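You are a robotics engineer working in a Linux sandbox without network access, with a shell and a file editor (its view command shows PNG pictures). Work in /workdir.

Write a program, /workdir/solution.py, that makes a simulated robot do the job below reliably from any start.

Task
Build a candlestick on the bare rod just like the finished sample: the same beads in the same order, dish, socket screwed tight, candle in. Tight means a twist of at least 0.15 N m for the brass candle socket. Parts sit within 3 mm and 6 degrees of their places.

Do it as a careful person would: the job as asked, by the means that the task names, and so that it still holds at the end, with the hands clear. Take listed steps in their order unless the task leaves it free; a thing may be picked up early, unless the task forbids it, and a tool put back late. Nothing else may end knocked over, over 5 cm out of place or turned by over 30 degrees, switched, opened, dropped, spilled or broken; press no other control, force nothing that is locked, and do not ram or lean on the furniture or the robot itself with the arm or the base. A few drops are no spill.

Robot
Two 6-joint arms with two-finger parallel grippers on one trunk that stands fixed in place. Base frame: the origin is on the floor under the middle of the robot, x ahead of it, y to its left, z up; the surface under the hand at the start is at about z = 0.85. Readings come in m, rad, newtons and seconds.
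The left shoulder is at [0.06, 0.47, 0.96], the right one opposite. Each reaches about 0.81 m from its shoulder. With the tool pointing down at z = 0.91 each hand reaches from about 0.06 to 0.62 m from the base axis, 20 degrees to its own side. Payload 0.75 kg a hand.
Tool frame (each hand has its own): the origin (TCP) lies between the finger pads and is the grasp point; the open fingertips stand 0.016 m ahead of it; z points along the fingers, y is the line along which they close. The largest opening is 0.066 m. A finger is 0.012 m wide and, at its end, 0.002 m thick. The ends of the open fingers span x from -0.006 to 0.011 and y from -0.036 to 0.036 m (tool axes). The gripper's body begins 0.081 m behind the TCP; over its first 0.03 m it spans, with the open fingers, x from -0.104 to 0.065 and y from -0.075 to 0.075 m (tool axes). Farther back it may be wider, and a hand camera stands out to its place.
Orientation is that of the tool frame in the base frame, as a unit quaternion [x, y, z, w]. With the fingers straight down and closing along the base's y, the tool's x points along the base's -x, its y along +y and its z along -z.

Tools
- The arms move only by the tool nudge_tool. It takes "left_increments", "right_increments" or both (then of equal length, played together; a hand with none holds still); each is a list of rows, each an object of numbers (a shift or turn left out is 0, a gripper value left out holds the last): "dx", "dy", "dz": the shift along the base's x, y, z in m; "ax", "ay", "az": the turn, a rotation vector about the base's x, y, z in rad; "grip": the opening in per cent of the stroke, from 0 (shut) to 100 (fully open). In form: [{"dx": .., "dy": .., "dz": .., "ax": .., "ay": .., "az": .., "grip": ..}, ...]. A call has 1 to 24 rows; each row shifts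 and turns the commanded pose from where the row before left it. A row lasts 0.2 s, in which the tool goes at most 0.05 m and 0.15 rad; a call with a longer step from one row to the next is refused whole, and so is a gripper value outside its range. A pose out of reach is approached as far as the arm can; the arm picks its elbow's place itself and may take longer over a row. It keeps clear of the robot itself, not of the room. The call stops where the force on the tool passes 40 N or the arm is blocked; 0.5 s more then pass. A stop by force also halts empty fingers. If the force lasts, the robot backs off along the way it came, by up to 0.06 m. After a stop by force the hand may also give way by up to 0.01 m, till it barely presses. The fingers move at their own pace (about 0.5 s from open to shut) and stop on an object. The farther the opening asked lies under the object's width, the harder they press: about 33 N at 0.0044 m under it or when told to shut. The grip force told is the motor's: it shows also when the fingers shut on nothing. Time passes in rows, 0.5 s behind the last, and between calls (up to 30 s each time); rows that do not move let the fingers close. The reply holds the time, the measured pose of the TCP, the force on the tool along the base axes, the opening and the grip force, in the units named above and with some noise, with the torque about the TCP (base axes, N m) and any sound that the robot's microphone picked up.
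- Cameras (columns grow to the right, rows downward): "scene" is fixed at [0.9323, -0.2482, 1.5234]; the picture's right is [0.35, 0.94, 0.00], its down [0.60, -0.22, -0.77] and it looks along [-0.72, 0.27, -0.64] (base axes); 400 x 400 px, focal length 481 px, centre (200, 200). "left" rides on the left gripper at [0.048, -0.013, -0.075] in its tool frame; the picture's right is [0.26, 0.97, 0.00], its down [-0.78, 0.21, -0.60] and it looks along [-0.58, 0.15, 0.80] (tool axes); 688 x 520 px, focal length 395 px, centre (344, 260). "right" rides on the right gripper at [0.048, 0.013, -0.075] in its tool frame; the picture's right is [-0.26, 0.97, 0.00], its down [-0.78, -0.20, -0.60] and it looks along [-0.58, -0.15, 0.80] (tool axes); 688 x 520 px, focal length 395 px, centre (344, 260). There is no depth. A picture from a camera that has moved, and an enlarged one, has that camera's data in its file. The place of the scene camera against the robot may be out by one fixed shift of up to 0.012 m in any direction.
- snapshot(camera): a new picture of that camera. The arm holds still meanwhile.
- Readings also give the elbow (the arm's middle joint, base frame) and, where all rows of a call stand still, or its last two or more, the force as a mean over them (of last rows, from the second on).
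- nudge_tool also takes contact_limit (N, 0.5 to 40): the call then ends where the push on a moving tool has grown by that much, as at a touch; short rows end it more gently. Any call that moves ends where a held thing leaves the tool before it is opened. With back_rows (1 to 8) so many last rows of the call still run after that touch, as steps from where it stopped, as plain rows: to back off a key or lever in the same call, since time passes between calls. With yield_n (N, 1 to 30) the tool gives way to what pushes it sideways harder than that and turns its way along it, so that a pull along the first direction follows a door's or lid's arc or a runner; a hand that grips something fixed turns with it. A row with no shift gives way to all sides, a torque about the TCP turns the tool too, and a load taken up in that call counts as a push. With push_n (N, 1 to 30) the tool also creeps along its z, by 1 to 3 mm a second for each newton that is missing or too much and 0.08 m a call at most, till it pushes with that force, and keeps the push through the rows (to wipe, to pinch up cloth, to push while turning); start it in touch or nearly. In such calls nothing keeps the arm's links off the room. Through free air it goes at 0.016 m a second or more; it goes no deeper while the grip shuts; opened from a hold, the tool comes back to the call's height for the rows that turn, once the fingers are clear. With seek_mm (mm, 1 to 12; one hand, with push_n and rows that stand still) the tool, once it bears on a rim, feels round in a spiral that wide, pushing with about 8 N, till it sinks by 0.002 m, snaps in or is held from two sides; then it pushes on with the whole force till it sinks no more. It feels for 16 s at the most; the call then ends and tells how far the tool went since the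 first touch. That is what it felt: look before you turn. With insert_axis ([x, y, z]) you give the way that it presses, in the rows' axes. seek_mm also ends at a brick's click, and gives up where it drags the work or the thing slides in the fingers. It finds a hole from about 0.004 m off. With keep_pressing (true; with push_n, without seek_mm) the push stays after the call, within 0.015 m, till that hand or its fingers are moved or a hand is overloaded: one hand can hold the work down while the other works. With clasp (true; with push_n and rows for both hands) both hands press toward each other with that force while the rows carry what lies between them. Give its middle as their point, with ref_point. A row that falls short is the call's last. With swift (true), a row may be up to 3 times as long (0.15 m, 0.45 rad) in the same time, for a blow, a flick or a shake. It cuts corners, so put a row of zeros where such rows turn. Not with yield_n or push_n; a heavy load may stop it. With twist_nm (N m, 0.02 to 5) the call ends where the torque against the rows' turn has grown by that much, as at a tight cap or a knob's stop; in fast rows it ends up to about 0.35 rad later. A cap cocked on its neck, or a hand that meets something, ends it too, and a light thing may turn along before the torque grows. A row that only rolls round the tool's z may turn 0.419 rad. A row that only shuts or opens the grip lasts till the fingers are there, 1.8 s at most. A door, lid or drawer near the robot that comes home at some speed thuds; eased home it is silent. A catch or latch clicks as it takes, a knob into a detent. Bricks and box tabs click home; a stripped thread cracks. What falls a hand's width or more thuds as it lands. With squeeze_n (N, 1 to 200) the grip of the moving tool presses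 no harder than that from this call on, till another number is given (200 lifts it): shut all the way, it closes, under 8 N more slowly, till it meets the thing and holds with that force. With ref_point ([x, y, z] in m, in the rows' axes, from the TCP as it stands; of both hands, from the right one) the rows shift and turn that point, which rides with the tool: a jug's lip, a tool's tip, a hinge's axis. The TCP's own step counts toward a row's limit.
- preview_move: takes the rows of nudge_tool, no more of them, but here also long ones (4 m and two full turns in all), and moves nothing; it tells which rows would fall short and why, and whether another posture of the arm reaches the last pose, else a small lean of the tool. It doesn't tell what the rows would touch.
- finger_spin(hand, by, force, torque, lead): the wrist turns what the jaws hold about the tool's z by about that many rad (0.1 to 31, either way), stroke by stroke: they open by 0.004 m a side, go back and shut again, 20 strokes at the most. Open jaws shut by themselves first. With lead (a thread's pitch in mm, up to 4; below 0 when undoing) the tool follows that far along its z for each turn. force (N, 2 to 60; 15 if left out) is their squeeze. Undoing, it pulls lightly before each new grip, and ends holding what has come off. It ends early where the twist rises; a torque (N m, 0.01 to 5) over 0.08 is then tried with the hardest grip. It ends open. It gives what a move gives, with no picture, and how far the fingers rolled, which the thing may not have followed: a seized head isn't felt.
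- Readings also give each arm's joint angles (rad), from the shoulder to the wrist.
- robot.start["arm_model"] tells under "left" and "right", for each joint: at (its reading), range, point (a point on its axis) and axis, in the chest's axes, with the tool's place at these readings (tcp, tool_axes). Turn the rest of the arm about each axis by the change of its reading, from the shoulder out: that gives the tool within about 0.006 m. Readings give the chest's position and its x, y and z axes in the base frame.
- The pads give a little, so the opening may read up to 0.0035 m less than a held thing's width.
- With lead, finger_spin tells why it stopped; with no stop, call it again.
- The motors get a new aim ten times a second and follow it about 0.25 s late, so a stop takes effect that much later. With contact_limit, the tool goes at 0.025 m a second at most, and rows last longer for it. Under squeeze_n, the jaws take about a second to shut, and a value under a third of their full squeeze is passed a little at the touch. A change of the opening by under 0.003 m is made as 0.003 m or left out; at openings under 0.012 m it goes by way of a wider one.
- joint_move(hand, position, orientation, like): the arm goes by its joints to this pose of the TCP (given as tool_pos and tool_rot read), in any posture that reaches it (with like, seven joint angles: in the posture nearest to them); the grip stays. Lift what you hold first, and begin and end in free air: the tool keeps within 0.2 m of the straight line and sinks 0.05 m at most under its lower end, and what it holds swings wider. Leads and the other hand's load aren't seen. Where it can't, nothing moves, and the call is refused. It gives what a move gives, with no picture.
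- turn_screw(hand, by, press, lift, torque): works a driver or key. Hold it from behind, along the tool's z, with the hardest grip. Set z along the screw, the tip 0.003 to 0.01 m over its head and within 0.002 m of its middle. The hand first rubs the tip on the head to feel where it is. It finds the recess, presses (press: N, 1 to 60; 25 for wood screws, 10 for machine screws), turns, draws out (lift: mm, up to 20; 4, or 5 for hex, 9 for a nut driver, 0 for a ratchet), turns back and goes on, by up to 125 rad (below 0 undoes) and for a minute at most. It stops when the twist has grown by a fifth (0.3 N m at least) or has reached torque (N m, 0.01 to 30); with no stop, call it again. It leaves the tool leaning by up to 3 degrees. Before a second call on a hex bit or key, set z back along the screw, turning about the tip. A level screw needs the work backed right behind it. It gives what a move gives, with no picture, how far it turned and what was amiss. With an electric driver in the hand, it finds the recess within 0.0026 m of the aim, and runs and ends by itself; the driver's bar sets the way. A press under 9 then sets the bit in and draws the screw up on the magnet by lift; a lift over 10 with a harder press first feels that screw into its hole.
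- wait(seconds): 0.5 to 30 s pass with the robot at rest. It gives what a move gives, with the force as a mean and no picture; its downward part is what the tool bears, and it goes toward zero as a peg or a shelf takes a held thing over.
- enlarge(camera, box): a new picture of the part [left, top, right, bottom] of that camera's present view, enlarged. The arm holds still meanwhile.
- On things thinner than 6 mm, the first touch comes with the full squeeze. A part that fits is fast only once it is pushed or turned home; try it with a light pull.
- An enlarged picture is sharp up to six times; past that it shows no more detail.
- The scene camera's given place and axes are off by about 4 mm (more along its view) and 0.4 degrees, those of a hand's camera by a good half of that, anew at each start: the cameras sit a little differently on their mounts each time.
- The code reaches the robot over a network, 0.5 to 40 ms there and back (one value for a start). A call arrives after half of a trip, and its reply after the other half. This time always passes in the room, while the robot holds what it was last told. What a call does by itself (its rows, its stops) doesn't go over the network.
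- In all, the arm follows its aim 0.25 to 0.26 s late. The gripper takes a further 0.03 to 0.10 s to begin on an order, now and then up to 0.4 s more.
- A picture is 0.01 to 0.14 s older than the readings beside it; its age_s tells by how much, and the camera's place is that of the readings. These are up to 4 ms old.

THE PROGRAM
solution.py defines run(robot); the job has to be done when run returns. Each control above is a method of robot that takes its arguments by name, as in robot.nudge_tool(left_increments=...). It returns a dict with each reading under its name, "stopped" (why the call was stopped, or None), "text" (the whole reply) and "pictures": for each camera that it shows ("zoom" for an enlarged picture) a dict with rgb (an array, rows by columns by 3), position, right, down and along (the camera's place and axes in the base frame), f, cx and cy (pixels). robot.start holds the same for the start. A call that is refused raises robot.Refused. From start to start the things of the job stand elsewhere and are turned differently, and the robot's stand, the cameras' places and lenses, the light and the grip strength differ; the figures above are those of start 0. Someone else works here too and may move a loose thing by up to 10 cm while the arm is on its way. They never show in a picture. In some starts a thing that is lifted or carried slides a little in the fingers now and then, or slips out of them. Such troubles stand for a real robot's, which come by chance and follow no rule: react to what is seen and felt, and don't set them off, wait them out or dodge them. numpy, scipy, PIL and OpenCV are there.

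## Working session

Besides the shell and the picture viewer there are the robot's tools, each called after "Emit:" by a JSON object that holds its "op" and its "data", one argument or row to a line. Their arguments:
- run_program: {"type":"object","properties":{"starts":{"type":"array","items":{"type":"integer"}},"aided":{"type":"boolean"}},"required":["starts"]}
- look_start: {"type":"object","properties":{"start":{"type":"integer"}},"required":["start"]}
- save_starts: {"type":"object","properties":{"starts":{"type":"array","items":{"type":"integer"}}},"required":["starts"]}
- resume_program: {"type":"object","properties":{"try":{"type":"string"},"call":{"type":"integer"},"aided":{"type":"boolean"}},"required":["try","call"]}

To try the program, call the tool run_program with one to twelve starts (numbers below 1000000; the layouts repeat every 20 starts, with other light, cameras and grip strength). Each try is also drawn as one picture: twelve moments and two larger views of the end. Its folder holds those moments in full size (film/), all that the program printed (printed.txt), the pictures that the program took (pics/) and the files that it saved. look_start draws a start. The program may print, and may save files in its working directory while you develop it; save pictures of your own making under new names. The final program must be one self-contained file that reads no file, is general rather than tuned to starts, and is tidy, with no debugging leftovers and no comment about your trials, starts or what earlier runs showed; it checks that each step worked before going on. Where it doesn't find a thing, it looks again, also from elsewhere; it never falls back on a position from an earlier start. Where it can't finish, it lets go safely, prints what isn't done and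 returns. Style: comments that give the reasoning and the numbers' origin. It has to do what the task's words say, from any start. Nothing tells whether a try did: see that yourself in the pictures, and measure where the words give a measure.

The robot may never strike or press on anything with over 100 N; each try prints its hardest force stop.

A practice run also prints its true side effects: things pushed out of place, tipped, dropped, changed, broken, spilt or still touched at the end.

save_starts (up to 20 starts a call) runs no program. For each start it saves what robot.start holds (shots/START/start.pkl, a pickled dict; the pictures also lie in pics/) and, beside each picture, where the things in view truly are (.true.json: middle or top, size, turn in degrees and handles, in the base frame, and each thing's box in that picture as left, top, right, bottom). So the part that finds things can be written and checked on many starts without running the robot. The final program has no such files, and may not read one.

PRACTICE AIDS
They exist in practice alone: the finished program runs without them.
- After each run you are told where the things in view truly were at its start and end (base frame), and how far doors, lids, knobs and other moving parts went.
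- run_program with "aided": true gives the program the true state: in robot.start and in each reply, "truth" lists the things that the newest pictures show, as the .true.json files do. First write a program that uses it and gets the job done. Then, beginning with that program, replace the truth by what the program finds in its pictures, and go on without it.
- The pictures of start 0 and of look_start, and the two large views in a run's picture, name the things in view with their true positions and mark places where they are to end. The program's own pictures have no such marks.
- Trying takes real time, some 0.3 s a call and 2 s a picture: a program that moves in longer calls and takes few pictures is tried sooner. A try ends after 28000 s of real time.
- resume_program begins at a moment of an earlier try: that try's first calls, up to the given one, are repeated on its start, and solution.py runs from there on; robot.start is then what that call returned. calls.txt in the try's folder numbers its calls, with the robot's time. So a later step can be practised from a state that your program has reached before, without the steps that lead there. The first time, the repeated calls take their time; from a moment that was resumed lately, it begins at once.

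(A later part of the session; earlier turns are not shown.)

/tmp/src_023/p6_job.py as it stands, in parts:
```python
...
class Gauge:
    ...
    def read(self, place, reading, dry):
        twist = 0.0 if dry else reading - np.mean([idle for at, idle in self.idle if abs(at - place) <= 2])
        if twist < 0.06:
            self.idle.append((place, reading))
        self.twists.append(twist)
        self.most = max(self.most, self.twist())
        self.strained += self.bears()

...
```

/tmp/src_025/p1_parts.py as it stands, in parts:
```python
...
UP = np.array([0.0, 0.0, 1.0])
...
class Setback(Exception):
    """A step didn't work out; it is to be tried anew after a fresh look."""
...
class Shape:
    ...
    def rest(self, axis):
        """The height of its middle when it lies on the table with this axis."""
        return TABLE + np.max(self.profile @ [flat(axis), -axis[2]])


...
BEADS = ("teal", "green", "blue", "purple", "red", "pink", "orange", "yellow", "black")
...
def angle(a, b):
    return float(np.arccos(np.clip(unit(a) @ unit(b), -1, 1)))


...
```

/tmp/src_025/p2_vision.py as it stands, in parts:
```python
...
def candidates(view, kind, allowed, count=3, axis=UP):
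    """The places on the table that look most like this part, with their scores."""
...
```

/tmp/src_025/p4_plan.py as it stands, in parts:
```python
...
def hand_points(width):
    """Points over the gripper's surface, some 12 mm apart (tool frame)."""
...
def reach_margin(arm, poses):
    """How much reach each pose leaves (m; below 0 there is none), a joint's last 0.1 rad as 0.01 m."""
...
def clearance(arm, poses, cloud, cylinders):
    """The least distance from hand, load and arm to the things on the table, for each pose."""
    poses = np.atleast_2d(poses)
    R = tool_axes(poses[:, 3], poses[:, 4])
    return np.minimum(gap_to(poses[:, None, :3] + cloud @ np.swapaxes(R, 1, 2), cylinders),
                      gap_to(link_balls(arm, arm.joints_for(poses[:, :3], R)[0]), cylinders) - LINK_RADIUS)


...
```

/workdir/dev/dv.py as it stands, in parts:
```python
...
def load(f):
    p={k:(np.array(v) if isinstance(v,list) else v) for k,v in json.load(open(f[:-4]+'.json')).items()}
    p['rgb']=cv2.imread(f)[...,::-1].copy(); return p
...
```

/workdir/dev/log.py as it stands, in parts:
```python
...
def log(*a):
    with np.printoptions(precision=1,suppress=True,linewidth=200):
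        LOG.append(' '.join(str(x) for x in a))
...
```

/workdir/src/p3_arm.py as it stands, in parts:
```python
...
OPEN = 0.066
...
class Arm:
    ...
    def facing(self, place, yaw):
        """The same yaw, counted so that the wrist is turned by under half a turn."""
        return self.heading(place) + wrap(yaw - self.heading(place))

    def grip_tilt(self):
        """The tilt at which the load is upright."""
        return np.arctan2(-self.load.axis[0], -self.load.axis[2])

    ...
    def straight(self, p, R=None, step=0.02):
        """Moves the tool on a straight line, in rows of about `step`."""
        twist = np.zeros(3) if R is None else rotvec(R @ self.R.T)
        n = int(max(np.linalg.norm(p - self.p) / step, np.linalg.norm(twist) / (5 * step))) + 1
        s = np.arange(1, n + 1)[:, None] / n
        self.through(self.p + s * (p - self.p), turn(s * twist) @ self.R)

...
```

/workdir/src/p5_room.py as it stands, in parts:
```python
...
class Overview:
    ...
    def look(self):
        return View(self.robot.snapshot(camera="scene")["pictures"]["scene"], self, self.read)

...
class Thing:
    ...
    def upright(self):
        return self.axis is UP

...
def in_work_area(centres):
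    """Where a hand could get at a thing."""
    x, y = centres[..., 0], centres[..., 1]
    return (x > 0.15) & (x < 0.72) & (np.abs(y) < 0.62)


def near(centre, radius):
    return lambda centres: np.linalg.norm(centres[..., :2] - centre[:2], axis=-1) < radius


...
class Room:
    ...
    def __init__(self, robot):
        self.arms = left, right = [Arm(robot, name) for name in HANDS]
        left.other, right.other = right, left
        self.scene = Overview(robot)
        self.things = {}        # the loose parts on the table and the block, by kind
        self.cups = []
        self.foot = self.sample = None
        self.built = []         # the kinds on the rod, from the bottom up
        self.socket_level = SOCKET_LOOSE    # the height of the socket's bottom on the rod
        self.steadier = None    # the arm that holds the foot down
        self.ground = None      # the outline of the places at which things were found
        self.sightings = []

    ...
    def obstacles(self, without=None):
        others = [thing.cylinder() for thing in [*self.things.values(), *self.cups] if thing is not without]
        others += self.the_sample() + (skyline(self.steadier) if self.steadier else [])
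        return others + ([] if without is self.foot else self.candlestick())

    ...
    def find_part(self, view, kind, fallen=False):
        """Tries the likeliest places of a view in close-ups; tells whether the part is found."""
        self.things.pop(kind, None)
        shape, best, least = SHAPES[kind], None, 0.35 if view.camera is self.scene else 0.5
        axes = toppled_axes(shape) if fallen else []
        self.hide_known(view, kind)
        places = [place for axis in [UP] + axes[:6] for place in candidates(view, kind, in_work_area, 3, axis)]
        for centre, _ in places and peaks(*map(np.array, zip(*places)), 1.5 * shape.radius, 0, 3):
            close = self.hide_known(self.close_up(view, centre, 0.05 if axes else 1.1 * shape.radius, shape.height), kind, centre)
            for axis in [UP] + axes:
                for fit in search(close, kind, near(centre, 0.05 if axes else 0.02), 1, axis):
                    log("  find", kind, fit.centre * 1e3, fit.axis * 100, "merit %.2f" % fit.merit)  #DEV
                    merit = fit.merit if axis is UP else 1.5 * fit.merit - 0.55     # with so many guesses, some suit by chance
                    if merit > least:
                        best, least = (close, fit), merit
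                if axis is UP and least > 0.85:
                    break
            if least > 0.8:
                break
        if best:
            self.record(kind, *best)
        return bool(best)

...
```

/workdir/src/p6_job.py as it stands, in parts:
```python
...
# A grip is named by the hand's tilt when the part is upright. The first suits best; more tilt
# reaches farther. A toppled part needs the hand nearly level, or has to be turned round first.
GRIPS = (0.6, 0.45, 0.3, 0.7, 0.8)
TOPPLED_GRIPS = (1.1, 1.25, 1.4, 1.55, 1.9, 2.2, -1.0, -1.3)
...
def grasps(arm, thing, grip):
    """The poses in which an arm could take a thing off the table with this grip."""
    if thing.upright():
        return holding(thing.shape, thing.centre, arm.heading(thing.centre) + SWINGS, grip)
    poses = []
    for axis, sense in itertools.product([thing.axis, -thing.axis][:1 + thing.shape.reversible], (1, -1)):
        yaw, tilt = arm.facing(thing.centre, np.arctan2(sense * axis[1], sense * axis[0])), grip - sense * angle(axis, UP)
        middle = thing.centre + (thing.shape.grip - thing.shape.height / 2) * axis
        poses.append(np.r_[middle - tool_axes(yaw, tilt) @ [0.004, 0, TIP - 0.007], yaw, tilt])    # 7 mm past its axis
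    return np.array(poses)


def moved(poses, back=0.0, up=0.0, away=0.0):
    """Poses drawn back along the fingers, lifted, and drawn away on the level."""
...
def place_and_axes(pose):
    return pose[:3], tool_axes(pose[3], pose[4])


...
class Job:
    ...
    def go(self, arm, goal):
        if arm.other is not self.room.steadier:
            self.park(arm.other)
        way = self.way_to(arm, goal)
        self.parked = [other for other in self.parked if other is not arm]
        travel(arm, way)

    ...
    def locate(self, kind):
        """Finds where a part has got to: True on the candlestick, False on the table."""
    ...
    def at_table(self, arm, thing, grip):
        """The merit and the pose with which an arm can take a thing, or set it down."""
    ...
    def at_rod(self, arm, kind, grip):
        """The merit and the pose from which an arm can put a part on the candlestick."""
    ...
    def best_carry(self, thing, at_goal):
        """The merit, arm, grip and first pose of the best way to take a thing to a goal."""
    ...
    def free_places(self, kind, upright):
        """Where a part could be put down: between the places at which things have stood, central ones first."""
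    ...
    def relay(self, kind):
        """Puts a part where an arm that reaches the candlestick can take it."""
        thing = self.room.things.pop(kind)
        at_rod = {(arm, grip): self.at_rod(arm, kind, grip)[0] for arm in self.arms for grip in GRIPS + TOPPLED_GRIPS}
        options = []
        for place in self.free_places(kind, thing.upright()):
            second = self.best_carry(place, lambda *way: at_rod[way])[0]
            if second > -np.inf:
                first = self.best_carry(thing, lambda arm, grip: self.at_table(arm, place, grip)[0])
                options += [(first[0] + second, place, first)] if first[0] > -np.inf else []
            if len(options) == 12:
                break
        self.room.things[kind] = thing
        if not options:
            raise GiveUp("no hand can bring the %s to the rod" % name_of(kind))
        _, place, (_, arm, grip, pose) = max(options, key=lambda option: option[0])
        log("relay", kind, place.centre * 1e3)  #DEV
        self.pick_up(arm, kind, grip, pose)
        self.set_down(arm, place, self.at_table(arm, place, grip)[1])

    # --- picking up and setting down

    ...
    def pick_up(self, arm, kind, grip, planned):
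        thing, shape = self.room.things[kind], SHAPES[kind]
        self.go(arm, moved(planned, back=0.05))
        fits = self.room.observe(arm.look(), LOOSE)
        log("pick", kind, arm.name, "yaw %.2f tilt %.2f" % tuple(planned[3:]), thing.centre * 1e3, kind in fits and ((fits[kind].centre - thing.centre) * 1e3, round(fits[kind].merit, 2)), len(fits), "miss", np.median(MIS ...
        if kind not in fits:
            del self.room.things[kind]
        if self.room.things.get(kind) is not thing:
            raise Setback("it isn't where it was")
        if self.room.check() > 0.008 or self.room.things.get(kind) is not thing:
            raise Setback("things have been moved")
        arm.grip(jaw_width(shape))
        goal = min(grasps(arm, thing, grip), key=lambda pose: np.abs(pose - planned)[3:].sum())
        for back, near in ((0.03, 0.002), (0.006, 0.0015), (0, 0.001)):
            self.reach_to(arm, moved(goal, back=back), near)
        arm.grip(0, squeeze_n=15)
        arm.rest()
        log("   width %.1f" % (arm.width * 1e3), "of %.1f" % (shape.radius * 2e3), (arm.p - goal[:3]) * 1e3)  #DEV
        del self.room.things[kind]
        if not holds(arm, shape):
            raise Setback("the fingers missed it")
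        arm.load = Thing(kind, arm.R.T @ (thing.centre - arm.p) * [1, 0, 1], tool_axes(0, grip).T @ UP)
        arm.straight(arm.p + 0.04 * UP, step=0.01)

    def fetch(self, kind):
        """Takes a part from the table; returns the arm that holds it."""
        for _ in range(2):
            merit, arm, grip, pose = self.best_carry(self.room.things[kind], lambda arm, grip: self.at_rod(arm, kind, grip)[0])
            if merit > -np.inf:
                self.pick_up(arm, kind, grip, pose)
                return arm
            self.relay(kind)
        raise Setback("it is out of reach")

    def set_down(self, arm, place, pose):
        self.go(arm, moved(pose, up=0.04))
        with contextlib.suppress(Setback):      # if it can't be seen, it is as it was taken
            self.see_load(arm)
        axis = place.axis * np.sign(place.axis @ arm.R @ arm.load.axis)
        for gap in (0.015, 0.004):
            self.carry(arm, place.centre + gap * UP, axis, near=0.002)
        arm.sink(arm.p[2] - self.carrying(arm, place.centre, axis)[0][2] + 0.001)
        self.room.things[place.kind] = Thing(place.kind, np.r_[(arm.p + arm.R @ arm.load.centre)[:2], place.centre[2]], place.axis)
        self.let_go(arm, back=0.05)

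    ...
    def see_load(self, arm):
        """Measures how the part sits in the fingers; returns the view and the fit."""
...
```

```bash
cd /workdir; for s in 0 5 9 13; do echo == $s; grep -E "DROP|SETBACK|DONE|relay|no way|^pick|Error" runs/027_start$s/log.txt | sed -E "s/'name.*'centre'//; s/'size': [^]]*\]//; s/'foot_top_z.*//" | cut -c1-150; done
```

```text
== 0
pick teal right yaw 1.82 tilt 0.60 [ 352.8 -187.3  860. ] (array([-0. , -0.2, -0. ]), np.float64(0.99)) 6 miss 0.6
DONE teal 97 121.4
pick yellow right yaw 0.57 tilt 0.60 [261.7   7.1 863.1] False 3 miss 0.6
SETBACK put_on ('yellow',) it isn't where it was 102
pick yellow left yaw -0.31 tilt 0.60 [280.4  79.2 863.1] (array([ 0.7, -0.4, -0.1]), np.float64(0.93)) 4 miss 0.73
DROP yellow {: [0.285, -0.002, 0.863], , 'yaw': 111.0, 'tilt': 0, 
SETBACK put_on ('yellow',) dropped 130
pick yellow right yaw 0.52 tilt 0.60 [286.8  -2.6 863. ] (array([-0.6, -0.5,  0. ]), np.float64(0.93)) 4 miss 0.63
DONE yellow 180 227.9
pick pink left yaw 0.01 tilt 0.60 [314.1 237.6 860.4] (array([-0.2, -0. ,  0.1]), np.float64(0.99)) 2 miss 0.71
DROP pink {: [0.278, -0.001, 0.861], , 'yaw': -91.0, 'tilt': 0, 
SETBACK put_on ('pink',) dropped 203
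pick pink right yaw 0.53 tilt 0.60 [279.7  -1.9 860.5] (array([-0.3, -0.3,  0. ]), np.float64(0.97)) 4 miss 0.68
DONE pink 252 325.5
pick green right yaw 1.58 tilt 0.60 [ 276.8 -231.3  863. ] (array([ 0.2,  0.5, -0. ]), np.float64(0.98)) 4 miss 0.68
DROP green {: [0.317, -0.253, 0.865], , 'yaw': -149.0, 'tilt': 82, 
SETBACK put_on ('green',) dropped 271
pick green right yaw 1.91 tilt 0.01 [ 318.6 -254.1  865.5] (array([0., 0., 0.]), np.float64(0.64)) 4 miss 0.7
SETBACK put_on ('green',) stopped in row 5 (right hand): the held thing left the tool; the commanded pose is now the measured one 307
pick green right yaw 1.13 tilt 0.60 [144.7 123.7 863. ] False 0 miss 0.7
SETBACK put_on ('green',) it isn't where it was 326
pick green right yaw -1.66 tilt -0.26 [ 610.5 -254.   865.3] False 0 miss 0.7
SETBACK put_on ('green',) it isn't where it was 349
pick green right yaw 1.13 tilt 0.60 [144.7 123.7 863. ] False 0 miss 0.7
SETBACK put_on ('green',) it isn't where it was 368
pick green right yaw 1.13 tilt 0.60 [144.7 123.7 863. ] False 0 miss 0.7
SETBACK put_on ('green',) it isn't where it was 387
pick green right yaw 1.13 tilt 0.60 [144.7 123.7 863. ] False 0 miss 0.7
SETBACK put_on ('green',) it isn't where it was 399
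pick green right yaw 1.13 tilt 0.60 [144.7 123.7 863. ] False 0 miss 0.7
SETBACK put_on ('green',) it isn't where it was 411
pick green right yaw 1.13 tilt 0.60 [144.7 123.7 863. ] False 0 miss 0.7
SETBACK put_on ('green',) it isn't where it was 423
pick green right yaw 1.13 tilt 0.60 [144.7 123.7 863. ] False 0 miss 0.7
SETBACK put_on ('green',) it isn't where it was 442
== 5
pick teal right yaw -0.71 tilt 0.45 [ 399.3 -217.   860. ] (array([ 0.6, -1.3,  0. ]), np.float64(0.95)) 2 miss 0.69
DONE teal 96 123.3
pick yellow right yaw 1.17 tilt 0.60 [304.1 110.2 863. ] (array([-0.2, -0.7, -0. ]), np.float64(0.97)) 4 miss 0.71
DROP yellow {: [0.395, -0.185, 0.865], , 'yaw': -22.0, 'tilt': 61, 
SETBACK put_on ('yellow',) dropped 122
pick yellow right yaw 0.27 tilt -0.37 [ 390.9 -184.9  865.5] (array([0., 0., 0.]), np.float64(0.92)) 3 miss 0.74
DONE yellow 165 209.0
pick pink left yaw -0.10 tilt 0.60 [317.7 177.1 860.4] (array([0.1, 0.5, 0.1]), np.float64(0.94)) 2 miss 0.53
DROP pink {: [0.297, 0.156, 0.861], , 'yaw': 149.0, 'tilt': 0, 
SETBACK put_on ('pink',) dropped 185
pick pink right yaw 1.21 tilt 0.60 [293.4 155.4 860.5] (array([ 0., -0.,  0.]), np.float64(0.99)) 1 miss 0.77
DONE pink 239 303.4
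pick green right yaw 1.10 tilt 0.60 [ 477.9 -316.7  863.1] (array([ 0.4,  1.2, -0.1]), np.float64(0.99)) 1 miss 0.81
DROP green {: [0.398, -0.199, 0.865], , 'yaw': -104.0, 'tilt': 61, 
SETBACK put_on ('green',) dropped 265
pick green right yaw -0.37 tilt -0.47 [ 394.8 -198.5  865.5] (array([0., 0., 0.]), np.float64(1.0)) 2 miss 0.82
DONE green 309 387.7
pick socket right yaw 1.70 tilt 0.60 [ 379.1 -294.8  864.9] (array([-0.4, -0.6,  0.1]), np.float64(0.72)) 5 miss 0.85
DROP socket {: [0.378, -0.226, 0.864], , 'yaw': -136.0, 'tilt': 88, 
SETBACK put_on ('socket',) dropped 330
pick socket right yaw -0.71 tilt -0.47 [ 374.6 -225.1  863.7] (array([0., 0., 0.]), np.float64(0.99)) 2 miss 0.85
DONE socket 372 464.1
pick candle right yaw 1.24 tilt 0.60 [ 316.2 -279.1  889.5] (array([ 0.1,  0.2, -0.2]), np.float64(0.95)) 6 miss 0.92
DROP candle {: [0.33, -0.244, 0.861], , 'yaw': 163.0, 'tilt': 90, 
SETBACK put_on ('candle',) dropped 390
pick candle right yaw 1.28 tilt -0.47 [ 327.1 -244.1  860.5] (array([0., 0., 0.]), np.float64(0.99)) 3 miss 0.93
DONE candle 431 529.6
== 9
pick teal right yaw 1.84 tilt 0.60 [ 354.3 -171.2  860. ] (array([ 0.1,  0.2, -0. ]), np.float64(0.92)) 8 miss 0.71
DONE teal 101 124.6
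pick yellow left yaw -0.10 tilt 0.60 [290.8 209.3 863. ] (array([ 0.8, -0.6, -0. ]), np.float64(0.77)) 4 miss 1.01
DROP yellow {: [0.372, 0.037, 0.865], , 'yaw': 55.0, 'tilt': 139, 
SETBACK put_on ('yellow',) dropped 124
pick yellow left yaw -3.03 tilt 0.15 [365.   38.1 865.4] (array([0., 0., 0.]), np.float64(0.75)) 3 miss 0.96
SETBACK put_on ('yellow',) stopped in row 3 (left hand): the held thing left the tool; the commanded pose is now the measured one 172
== 13
pick teal right yaw -0.07 tilt 0.60 [ 296.1 -278.4  860. ] (array([-0.6,  0.4, -0. ]), np.float64(1.0)) 3 miss 0.58
DONE teal 100 120.4
pick yellow right yaw 1.19 tilt 0.60 [306.7 151.2 863.1] (array([ 2. ,  2.1, -0.1]), np.float64(0.88)) 1 miss 0.78
DROP yellow {: [0.291, -0.31, 0.863], , 'yaw': 145.0, 'tilt': 180, 
SETBACK put_on ('yellow',) dropped 122
pick yellow right yaw -0.75 tilt 0.60 [ 295.7 -308.7  862.9] (array([-0.4,  0.5,  0.1]), np.float64(0.79)) 2 miss 0.87
DONE yellow 170 209.5
pick pink right yaw 0.72 tilt 0.60 [284.5  62.2 860.5] (array([ 0.8,  0.4, -0. ]), np.float64(0.94)) 2 miss 0.88
DROP pink {: [0.248, 0.012, 0.861], , 'yaw': 79.0, 'tilt': 0, 
SETBACK put_on ('pink',) dropped 191
pick pink left yaw -0.57 tilt 0.60 [251.3  12.6 860.5] (array([ 0.6, -0.8, -0. ]), np.float64(0.99)) 4 miss 0.36
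DONE pink 242 294.3
pick green right yaw 1.04 tilt 0.60 [ 418.5 -361.1  863. ] (array([ 0.1, -1. ,  0. ]), np.float64(0.92)) 2 miss 0.98
DROP green {: [0.289, -0.25, 0.865], , 'yaw': 3.0, 'tilt': 61, 
SETBACK put_on ('green',) dropped 268
relay green [300.  100.  865.5]
pick green right yaw 0.79 tilt -0.47 [ 294.4 -248.6  865.3] (array([0., 0., 0.]), np.float64(0.75)) 2 miss 0.96
pick green left yaw -2.09 tilt -0.47 [300.3 101.  865.5] (array([-5.3,  5.2,  0. ]), np.float64(0.74)) 1 miss 0.37
SETBACK put_on ('green',) it isn't where it was 308
pick green left yaw -2.06 tilt -0.28 [295.4 106.6 865.5] (array([0., 0., 0.]), np.float64(0.76)) 1 miss 0.37
SETBACK put_on ('green',) stopped in row 4 (left hand): the held thing left the tool; the commanded pose is now the measured one 371
pick green right yaw 2.13 tilt 0.45 [ 420.4 -114.7  863. ] (array([-0.2, -0.3,  0. ]), np.float64(1.0)) 4 miss 0.99
DONE green 417 516.5
pick socket right yaw -0.26 tilt 0.60 [ 382.5 -295.6  864.9] (array([-0.4, -0.1,  0.1]), np.float64(0.94)) 1 miss 0.93
DROP socket {: [0.332, -0.319, 0.864], , 'yaw': 61.0, 'tilt': 88, 
SETBACK put_on ('socket',) dropped 439
pick socket right yaw 1.51 tilt -0.47 [ 336.4 -317.6  863.7] (array([0., 0., 0.]), np.float64(0.95)) 3 miss 0.94
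DONE socket 484 598.6
pick candle right yaw 0.90 tilt 0.60 [ 261.6 -373.2  890.1] (array([-0.3, -0.3,  0.4]), np.float64(1.0)) 4 miss 0.93
DROP candle {: [0.265, 0.023, 0.861], , 'yaw': -31.0, 'tilt': 90, 
SETBACK put_on ('candle',) dropped 505
pick candle left yaw 1.13 tilt -0.47 [268.6  22.6 860.5] (array([0., 0., 0.]), np.float64(1.0)) 1 miss 0.37
DONE candle 557 692.5
```

View /workdir/runs/027_start5/film.png

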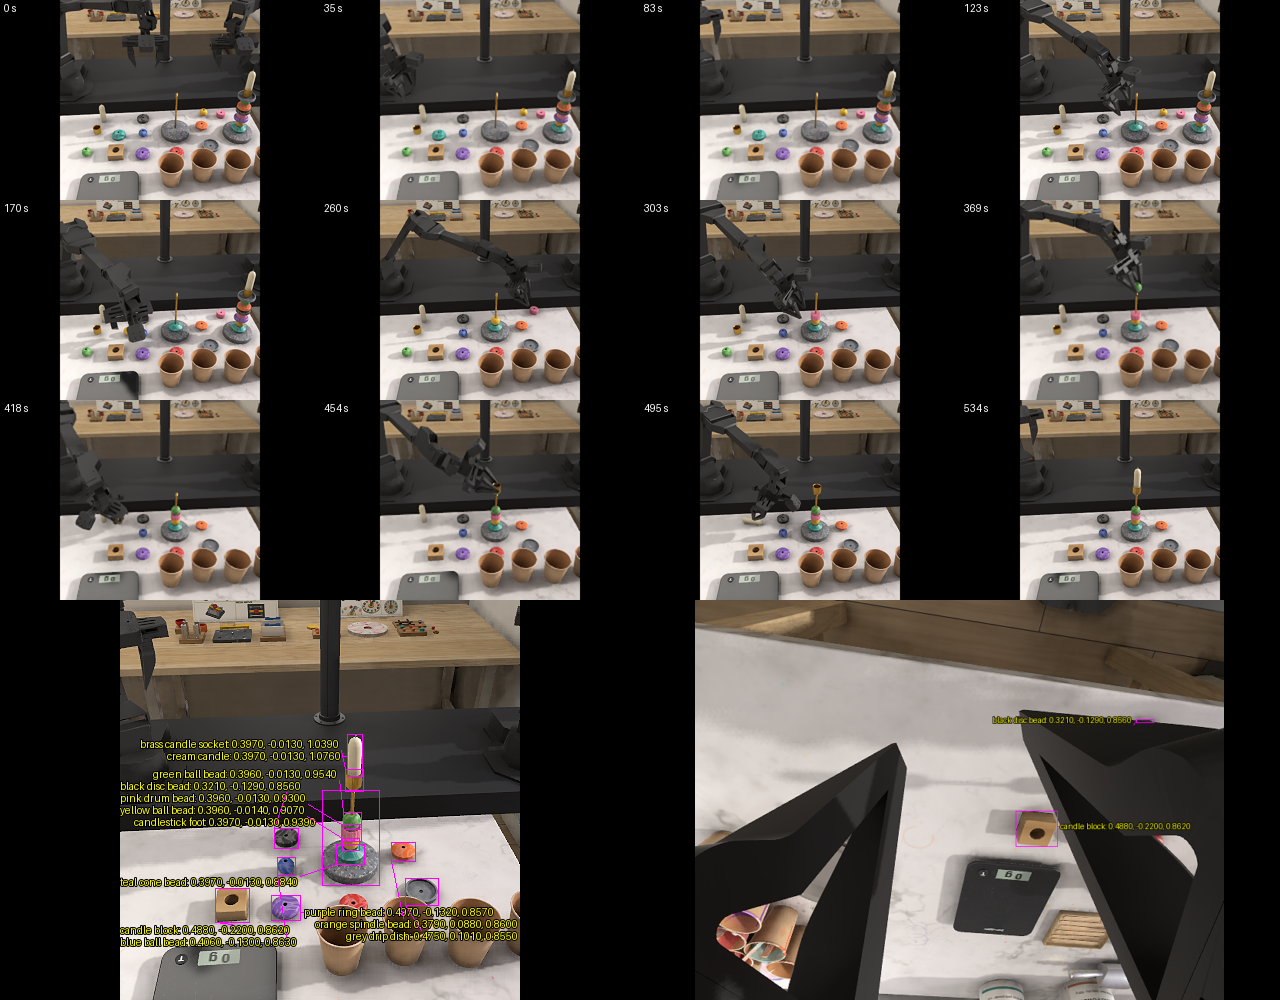

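```bash
cd /workdir; python3 - <<'E'
import pickle,numpy as np
L=pickle.load(open('runs/027_start5/log.pkl','rb'))['log']
for r in L[178:192]:
    t=[t for t in r.get('truth') or [] if 'sample' in t['name']]
    print(r['n'],r['call'],list(r['args'])[:1],r.get('left_tool_pos'),r.get('left_ft_force'),t and (t[0]['centre'],t[0]['tilt']))
E
sed -n '/DROP green/,$p' runs/027_start0/log.txt | grep -v "^  find" | cut -c1-170 | head -60
```

```text
179 nudge_tool ['left_increments'] [0.319, 0.1723, 0.9137] [1.2, 0.0, -3.0] ([0.422, 0.211, 0.98], 0)
180 nudge_tool ['left_increments'] [0.3241, 0.1461, 0.9123] [-2.0, 4.9, 0.1] ([0.422, 0.211, 0.98], 0)
181 nudge_tool ['left_increments'] [0.3287, 0.1468, 0.8978] [-4.7, 4.0, -1.0] ([0.422, 0.211, 0.98], 0)
182 nudge_tool ['left_increments'] [0.3298, 0.1466, 0.8977] [0.7, 0.3, 0.1] ([0.422, 0.211, 0.98], 0)
183 wait ['seconds'] [0.3298, 0.1466, 0.8976] [0.9, -0.4, 0.0] ([0.422, 0.211, 0.98], 0)
184 wait ['seconds'] [0.3298, 0.1466, 0.8976] [0.8, -0.1, -0.4] ([0.422, 0.211, 0.98], 0)
185 snapshot ['camera'] None None ([0.422, 0.211, 0.98], 0)
186 wait ['seconds'] [0.3298, 0.1466, 0.8976] [-0.1, -1.1, -0.9] ([0.422, 0.211, 0.98], 0)
187 nudge_tool ['left_increments'] [0.3298, 0.1466, 0.8976] [1.2, -0.2, 0.1] ([0.422, 0.211, 0.98], 0)
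188 nudge_tool ['left_increments'] [0.3412, 0.1466, 0.9418] [-1.9, 1.0, -9.4] ([0.415, 0.21, 0.989], 16)
189 snapshot ['camera'] None None ([0.415, 0.21, 0.989], 16)
190 enlarge ['camera'] None None ([0.415, 0.21, 0.989], 16)
191 wait ['seconds'] [0.3415, 0.1465, 0.9423] [-1.1, 1.3, -9.9] ([0.416, 0.209, 0.99], 16)
192 snapshot ['camera'] None None ([0.416, 0.209, 0.99], 16)
DROP green {'name': 'green ball bead', 'centre': [0.317, -0.253, 0.865], 'size': [0.031, 0.031, 0.026], 'yaw': -149.0, 'tilt': 82, 'foot_top_z': [0.846, 0.885]}
SETBACK put_on ('green',) dropped 271
   seated sup 0.00 seen 0.00 inside 0.00 [0. 0. 0.] lean 0.000
   seated sup 0.12 seen 1.00 inside 0.00 [-1.8  0.2  1.9] lean 0.000
pick green right yaw 1.91 tilt 0.01 [ 318.6 -254.1  865.5] (array([0., 0., 0.]), np.float64(0.64)) 4 miss 0.7
   width 29.7 of 31.0 [-0.4  0.5 -1.1]
   load sup 0.86 [ 0.3 -0.3  0.4] lean 0.067
   part sup 0.86 seen 1.00 top sup 0.72 seen 0.43 [ 0.4 -0.2 -1. ] [0.2 1.5 0.6] d [-1.4 -0.2 27.6]
   part sup 1.00 seen 0.24 top sup 0.90 seen 0.92 [ 1.   0.2 -0.4] [4.2 2.  3.6] d [-1.3 -0.1 26.5]
   top [ 0.4 -0.2 -0.8]
   lined up 0.13 [-0.3 -0.2  2.9]
   enter 0 [0.5 1.1 2.6]
   enter 1 [0.1 1.3 1.9]
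   enter 2 [ 0.1  1.6 -1.1]
   enter 3 [ 0.1  1.1 -3. ]
SETBACK put_on ('green',) stopped in row 5 (right hand): the held thing left the tool; the commanded pose is now the measured one 307
   seated sup 0.10 seen 1.00 inside 0.00 [0.8 0.6 1.4] lean 0.000
   seated sup 0.07 seen 1.00 inside 0.00 [-1.8  0.3  2. ] lean 0.000
   seated sup 0.08 seen 1.00 inside 0.00 [-1.9  0.1  2. ] lean 0.000
pick green right yaw 1.13 tilt 0.60 [144.7 123.7 863. ] False 0 miss 0.7
SETBACK put_on ('green',) it isn't where it was 326
   seated sup 0.00 seen 0.00 inside 0.00 [0. 0. 0.] lean 0.000
   seated sup 0.07 seen 1.00 inside 0.00 [-1.8  0.3  2. ] lean 0.000
   seated sup 0.07 seen 1.00 inside 0.00 [-1.8  0.4  2. ] lean 0.000
   seated sup 0.19 seen 1.00 inside 0.00 [ 0.2  0.3 -0.1] lean 0.000
pick green right yaw -1.66 tilt -0.26 [ 610.5 -254.   865.3] False 0 miss 0.7
SETBACK put_on ('green',) it isn't where it was 349
   seated sup 0.00 seen 0.00 inside 0.00 [0. 0. 0.] lean 0.000
   seated sup 0.07 seen 1.00 inside 0.00 [-1.8  0.4  2. ] lean 0.000
   seated sup 0.07 seen 1.00 inside 0.00 [-1.8  0.4  2. ] lean 0.000
pick green right yaw 1.13 tilt 0.60 [144.7 123.7 863. ] False 0 miss 0.7
SETBACK put_on ('green',) it isn't where it was 368
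   seated sup 0.00 seen 0.00 inside 0.00 [0. 0. 0.] lean 0.000
   seated sup 0.07 seen 1.00 inside 0.00 [-1.8  0.3  2. ] lean 0.000
   seated sup 0.09 seen 1.00 inside 0.00 [-1.9  0.1  2. ] lean 0.000
pick green right yaw 1.13 tilt 0.60 [144.7 123.7 863. ] False 0 miss 0.7
SETBACK put_on ('green',) it isn't where it was 387
   seated sup 0.00 seen 0.00 inside 0.00 [0. 0. 0.] lean 0.000
   seated sup 0.07 seen 1.00 inside 0.00 [-1.7  0.4  1.9] lean 0.000
pick green right yaw 1.13 tilt 0.60 [144.7 123.7 863. ] False 0 miss 0.7
SETBACK put_on ('green',) it isn't where it was 399
   seated sup 0.00 seen 0.00 inside 0.00 [0. 0. 0.] lean 0.000
   seated sup 0.08 seen 1.00 inside 0.00 [-1.8  0.4  2. ] lean 0.000
pick green right yaw 1.13 tilt 0.60 [144.7 123.7 863. ] False 0 miss 0.7
SETBACK put_on ('green',) it isn't where it was 411
   seated sup 0.00 seen 0.00 inside 0.00 [0. 0. 0.] lean 0.000
   seated sup 0.08 seen 1.00 inside 0.00 [-1.8  0.3  2. ] lean 0.000
pick green right yaw 1.13 tilt 0.60 [144.7 123.7 863. ] False 0 miss 0.7
SETBACK put_on ('green',) it isn't where it was 423
   seated sup 0.00 seen 0.00 inside 0.00 [0. 0. 0.] lean 0.000
   seated sup 0.07 seen 1.00 inside 0.00 [-1.8  0.3  2. ] lean 0.000
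   seated sup 0.07 seen 1.00 inside 0.00 [-1.8  0.4  2. ] lean 0.000
pick green right yaw 1.13 tilt 0.60 [144.7 123.7 863. ] False 0 miss 0.7
SETBACK put_on ('green',) it isn't where it was 442
Traceback (most recent call last):
  File "solution.py", line 2167, in run
    job.build()
    ~~~~~~~~~^^
  File "solution.py", line 2152, in build
    self.persist(self.put_on, self.to_do[0], tries=10)
```

```bash
cd /workdir; cat > dev/slips.py <<'E'
import pickle,sys,glob,numpy as np
n=0
for d in sorted(sum([glob.glob('/workdir/runs/%s_*'%a) for a in sys.argv[1:]],[])):
    try: L=pickle.load(open(d+'/log.pkl','rb'))['log']
    except Exception as e: continue
    n+=len(L)>300
    for i,r in enumerate(L):
        if r.get('stopped') and 'left the tool' in r['stopped']:
            h='left' if '(left' in r['stopped'] else 'right'
            prev=[x for x in L[:i] if h+'_tool_pos' in x][-1]
            p=np.array(prev[h+'_tool_pos']); T=[t for t in prev.get('truth') or [] if 'centre' in t]
            t=min(T,key=lambda t:np.linalg.norm(p-t['centre'])) if T else None
            after=[u for x in L[i:i+4] for u in x.get('truth') or [] if t and u['name']==t['name']]
            print(d.split('/')[-1],r['n'],r['stopped'][:18],'z %.3f -> %.3f'%(p[2],r[h+'_tool_pos'][2]),t and t['name'][:14],after and (after[-1]['centre'][2],after[-1]['tilt']),'clock',r['clock'])
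print(n,'long tries')
E
python3 dev/slips.py '01[5-9]' '02[0-6]'
```

```text
019_start13 172 stopped in row 5 ( z 1.042 -> 1.020 brass candle s (1.035, 3) clock 290.7
021_start8 251 stopped in row 5 ( z 0.872 -> 0.910 black disc bea (0.856, 0) clock 311.6
022_start3 718 stopped in row 1 ( z 1.051 -> 1.052 brass candle s (1.034, 0) clock 903.2
022_start7 184 stopped in row 6 ( z 0.906 -> 0.945 pink drum bead (0.861, 0) clock 250.1
023_start4 764 stopped in row 2 ( z 1.040 -> 1.043 brass candle s (1.033, 0) clock 958.0
024_start18 260 stopped in row 11  z 0.909 -> 1.064 orange spindle (0.86, 0) clock 342.5
024_start18 342 stopped in row 10  z 0.904 -> 1.050 grey drip dish (0.854, 0) clock 442.5
024_start18 765 stopped in row 2 ( z 1.046 -> 1.047 brass candle s (1.033, 0) clock 951.3
024_start3 701 stopped in row 2 ( z 1.047 -> 1.049 brass candle s (1.033, 0) clock 880.7
026_start15 270 stopped in row 1 ( z 0.899 -> 0.907 orange spindle (0.86, 0) clock 334.6
37 long tries
```

```bash
cd /workdir; python3 - <<'E'
def rep(a,b):
    global s
    assert s.count(a)==1,(a,s.count(a)); s=s.replace(a,b)
p='src/p6_job.py'; s=open(p).read()
rep('''# reaches farther. A toppled part needs the hand nearly level, or has to be turned round first.
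''','''# reaches farther. A toppled candle or socket needs the hand nearly level, or has to be turned round first.
''')
rep('''        yaw, tilt = arm.facing(thing.centre, np.arctan2(sense * axis[1], sense * axis[0])), grip - sense * angle(axis, UP)
''','''        lean = angle(axis, UP)
        if thing.kind in BEADS and lean < 1.7:      # set down within 0.45 rad of upright, a bead rights itself
            lean = min(lean, 1.25)
        yaw, tilt = arm.facing(thing.centre, np.arctan2(sense * axis[1], sense * axis[0])), grip - sense * lean
''')
rep('''"""Puts a part where an arm that reaches the candlestick can take it."""''','''"""Puts a part where an arm that reaches the candlestick can take it; a bead is stood up as well."""''')
rep("self.free_places(kind, thing.upright()):","self.free_places(kind, thing.upright() or kind in BEADS):")
rep('''        self.set_down(arm, place, self.at_table(arm, place, grip)[1])
''','''        self.set_down(arm, place, self.at_table(arm, place, grip)[1])
        self.locate(kind)       # it may have rocked or rolled
''')
rep('''        if kind not in fits:
            del self.room.things[kind]
''','''        if kind not in fits:
            self.room.missed.append(self.room.things.pop(kind))
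''')
rep('''        for _ in range(2):
            merit, arm, grip, pose = self.best_carry(self.room.things[kind], lambda arm, grip: self.at_rod(arm, kind, grip)[0])
            if merit > -np.inf:
''','''        for _ in range(3):
            thing = self.room.things[kind]
            merit, arm, grip, pose = self.best_carry(thing, lambda arm, grip: self.at_rod(arm, kind, grip)[0])
            if merit > -np.inf and (thing.upright() or kind not in BEADS):  # a toppled bead hides its hole
''')
rep('''        with contextlib.suppress(Setback):      # if it can't be seen, it is as it was taken
            self.see_load(arm)
''','''        if place.kind in ("candle", "socket"):  # tall parts have to come down straight
            with contextlib.suppress(Setback):
                self.see_load(arm)
''')
open(p,'w').write(s)
p='src/p5_room.py'; s=open(p).read()
rep('''        self.cups = []
        self.foot = self.sample = None
''','''        self.cups = []
        self.missed = []        # what a hand came for and didn't find
        self.foot = self.sample = None
''')
rep('''tells whether the part is found."""
        self.things.pop(kind, None)
''','''tells whether the part is found."""
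        def allowed(places):        # where a hand has twice found nothing, the fixed camera is misled
            errors = sum(near(thing.centre, 0.03)(places) for thing in self.missed if thing.kind == kind)
            return in_work_area(places) & ((errors < 2) | (view.camera is not self.scene))

        self.things.pop(kind, None)
''')
rep("candidates(view, kind, in_work_area, 3, axis)]","candidates(view, kind, allowed, 3, axis)]")
rep("                    if merit > least:\n","                    if merit > least and allowed(fit.centre):\n")
open(p,'w').write(s)
E
cat > dev/e18.py <<'E'
_mount=Job.mount; DROPPED=set()
def _m(self,arm):
    kind=arm.load.kind
    if kind in DROPPED or kind=='teal': return _mount(self,arm)
    DROPPED.add(kind); rng=np.random.default_rng(int(self.room.foot.centre[0]*1e4)+len(DROPPED))
    grip=arm.grip_tilt(); turn_by=rng.uniform(.7,1.) if kind in('yellow','green') else 1.1 if kind in('pink','orange') else .5
    opts=[(*self.at_table(arm,pl,grip),pl) for pl in self.free_places(kind,True)]
    opts=[o for o in opts if o[0]>-np.inf and min(clearance(arm,moved(o[1]+[0,0,.025,0,-turn_by*k],back=b),hand_points(OPEN),self.room.obstacles())[0] for b in(0,.05) for k in(.5,1))>.015 and reach_margin(arm,o[1]+[0,0,.025,0,-turn_by])[0]>.005]
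    if not opts: log('no place to drop'); return _mount(self,arm)
    _,pose,pl=opts[rng.integers(len(opts))]
    pose=moved(pose,up=.04); self.go(arm,pose)
    pose[4]-=turn_by; pose[2]-=.02
    arm.straight(*place_and_axes(pose)); arm.grip(OPEN); arm.rest(3)
    arm.look(); log('DROP',kind,self.robot.truth[kind]['centre'],self.robot.truth[kind]['tilt'])
    raise Setback('dropped')
Job.mount=_m
_sd=Job.set_down
def _s(self,arm,place,pose):
    _sd(self,arm,place,pose); arm.look(); log('DROP set down',place.kind,place.centre*1e3,self.robot.truth[place.kind]['centre'],self.robot.truth[place.kind]['tilt'])
Job.set_down=_s
Job.screw=lambda self: None
Job.read_order=lambda self,foot: ['teal','yellow','pink','green']
_put=Job.put_on
def _p(self,kind):
    if kind=='dish': return
    return _put(self,kind)
_p.__name__='put_on'; Job.put_on=_p
E
dev/mk.sh dev/e18.py dev/e16.py; sed -n 1,58p src/p1_parts.py; sed -n 100,134p src/p1_parts.py
```

```text
import contextlib
import itertools

import cv2
import numpy as np
from scipy.optimize import least_squares
from scipy.spatial.transform import Rotation

MM = 0.001
UP = np.array([0.0, 0.0, 1.0])
TABLE = 0.85                    # the surface's height, from the robot's description
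HANDS = ("left", "right")


class Setback(Exception):
    """A step didn't work out; it is to be tried anew after a fresh look."""


class Lost(Setback):
    """The candlestick isn't where it was last seen."""


class GiveUp(Exception):
    """The job can't be finished."""


# ----------------------------------------------------------------------------------------
# The parts: all are solids of revolution. Sizes in mm, measured in close-up pictures.
# ----------------------------------------------------------------------------------------

class Shape:
    """A convex solid of revolution whose origin is the middle of its axis."""

    def __init__(self, profile, rings=(), grip=None):
        profile = np.array(profile, float) * MM
        self.height = profile[:, 1].max()
        self.radius = profile[:, 0].max()
        self.profile = profile - [0, self.height / 2]
        # Sharp circles inside the outline: radius, height, face (1 top, -1 bottom, 0 side), is a hole.
        self.rings = [(r * MM, z * MM - self.height / 2, face, hole) for r, z, face, hole in rings]
        # Height over its bottom at which the fingers take it.
        self.grip = self.height / 2 if grip is None else grip * MM
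        self.reversible = np.allclose(self.profile[::-1] * [1, -1], self.profile)

    def rest(self, axis):
        """The height of its middle when it lies on the table with this axis."""
        return TABLE + np.max(self.profile @ [flat(axis), -axis[2]])


def rounded(radius, height, bulge, reach=90.0):
    """Profile whose side is an elliptic arc that stands out by `bulge`."""
    a = np.radians(np.linspace(-reach, reach, 17))
    return np.c_[radius - bulge * (1 - np.cos(a)), height / 2 * (1 + np.sin(a) / np.sin(a[-1]))]


def bead(profile, grip=None):
    top = max(z for _, z in profile)
    return Shape(profile, [(3.6, top, 1, True), (3.6, 0, -1, True)], grip)
}


def grid(xs, ys, zs):
    return np.array(list(itertools.product(xs, ys, zs)), float)


def unit(v):
    v = np.asarray(v, float)
    return v / np.maximum(np.linalg.norm(v, axis=-1, keepdims=True), 1e-12)


def turn(rotvec):
    return Rotation.from_rotvec(rotvec).as_matrix()


def rotvec(R):
    return Rotation.from_matrix(R).as_rotvec()


def across(axis):
    """Two unit vectors at right angles to the axis and to each other."""
    e = unit(np.cross(axis, [1, 0, 0] if abs(axis[0]) < 0.9 else [0, 1, 0]))
    return e, np.cross(axis, e)


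def angle(a, b):
    return float(np.arccos(np.clip(unit(a) @ unit(b), -1, 1)))


def flat(v):
    """Length of a vector's horizontal part."""
    return float(np.hypot(v[0], v[1]))
```

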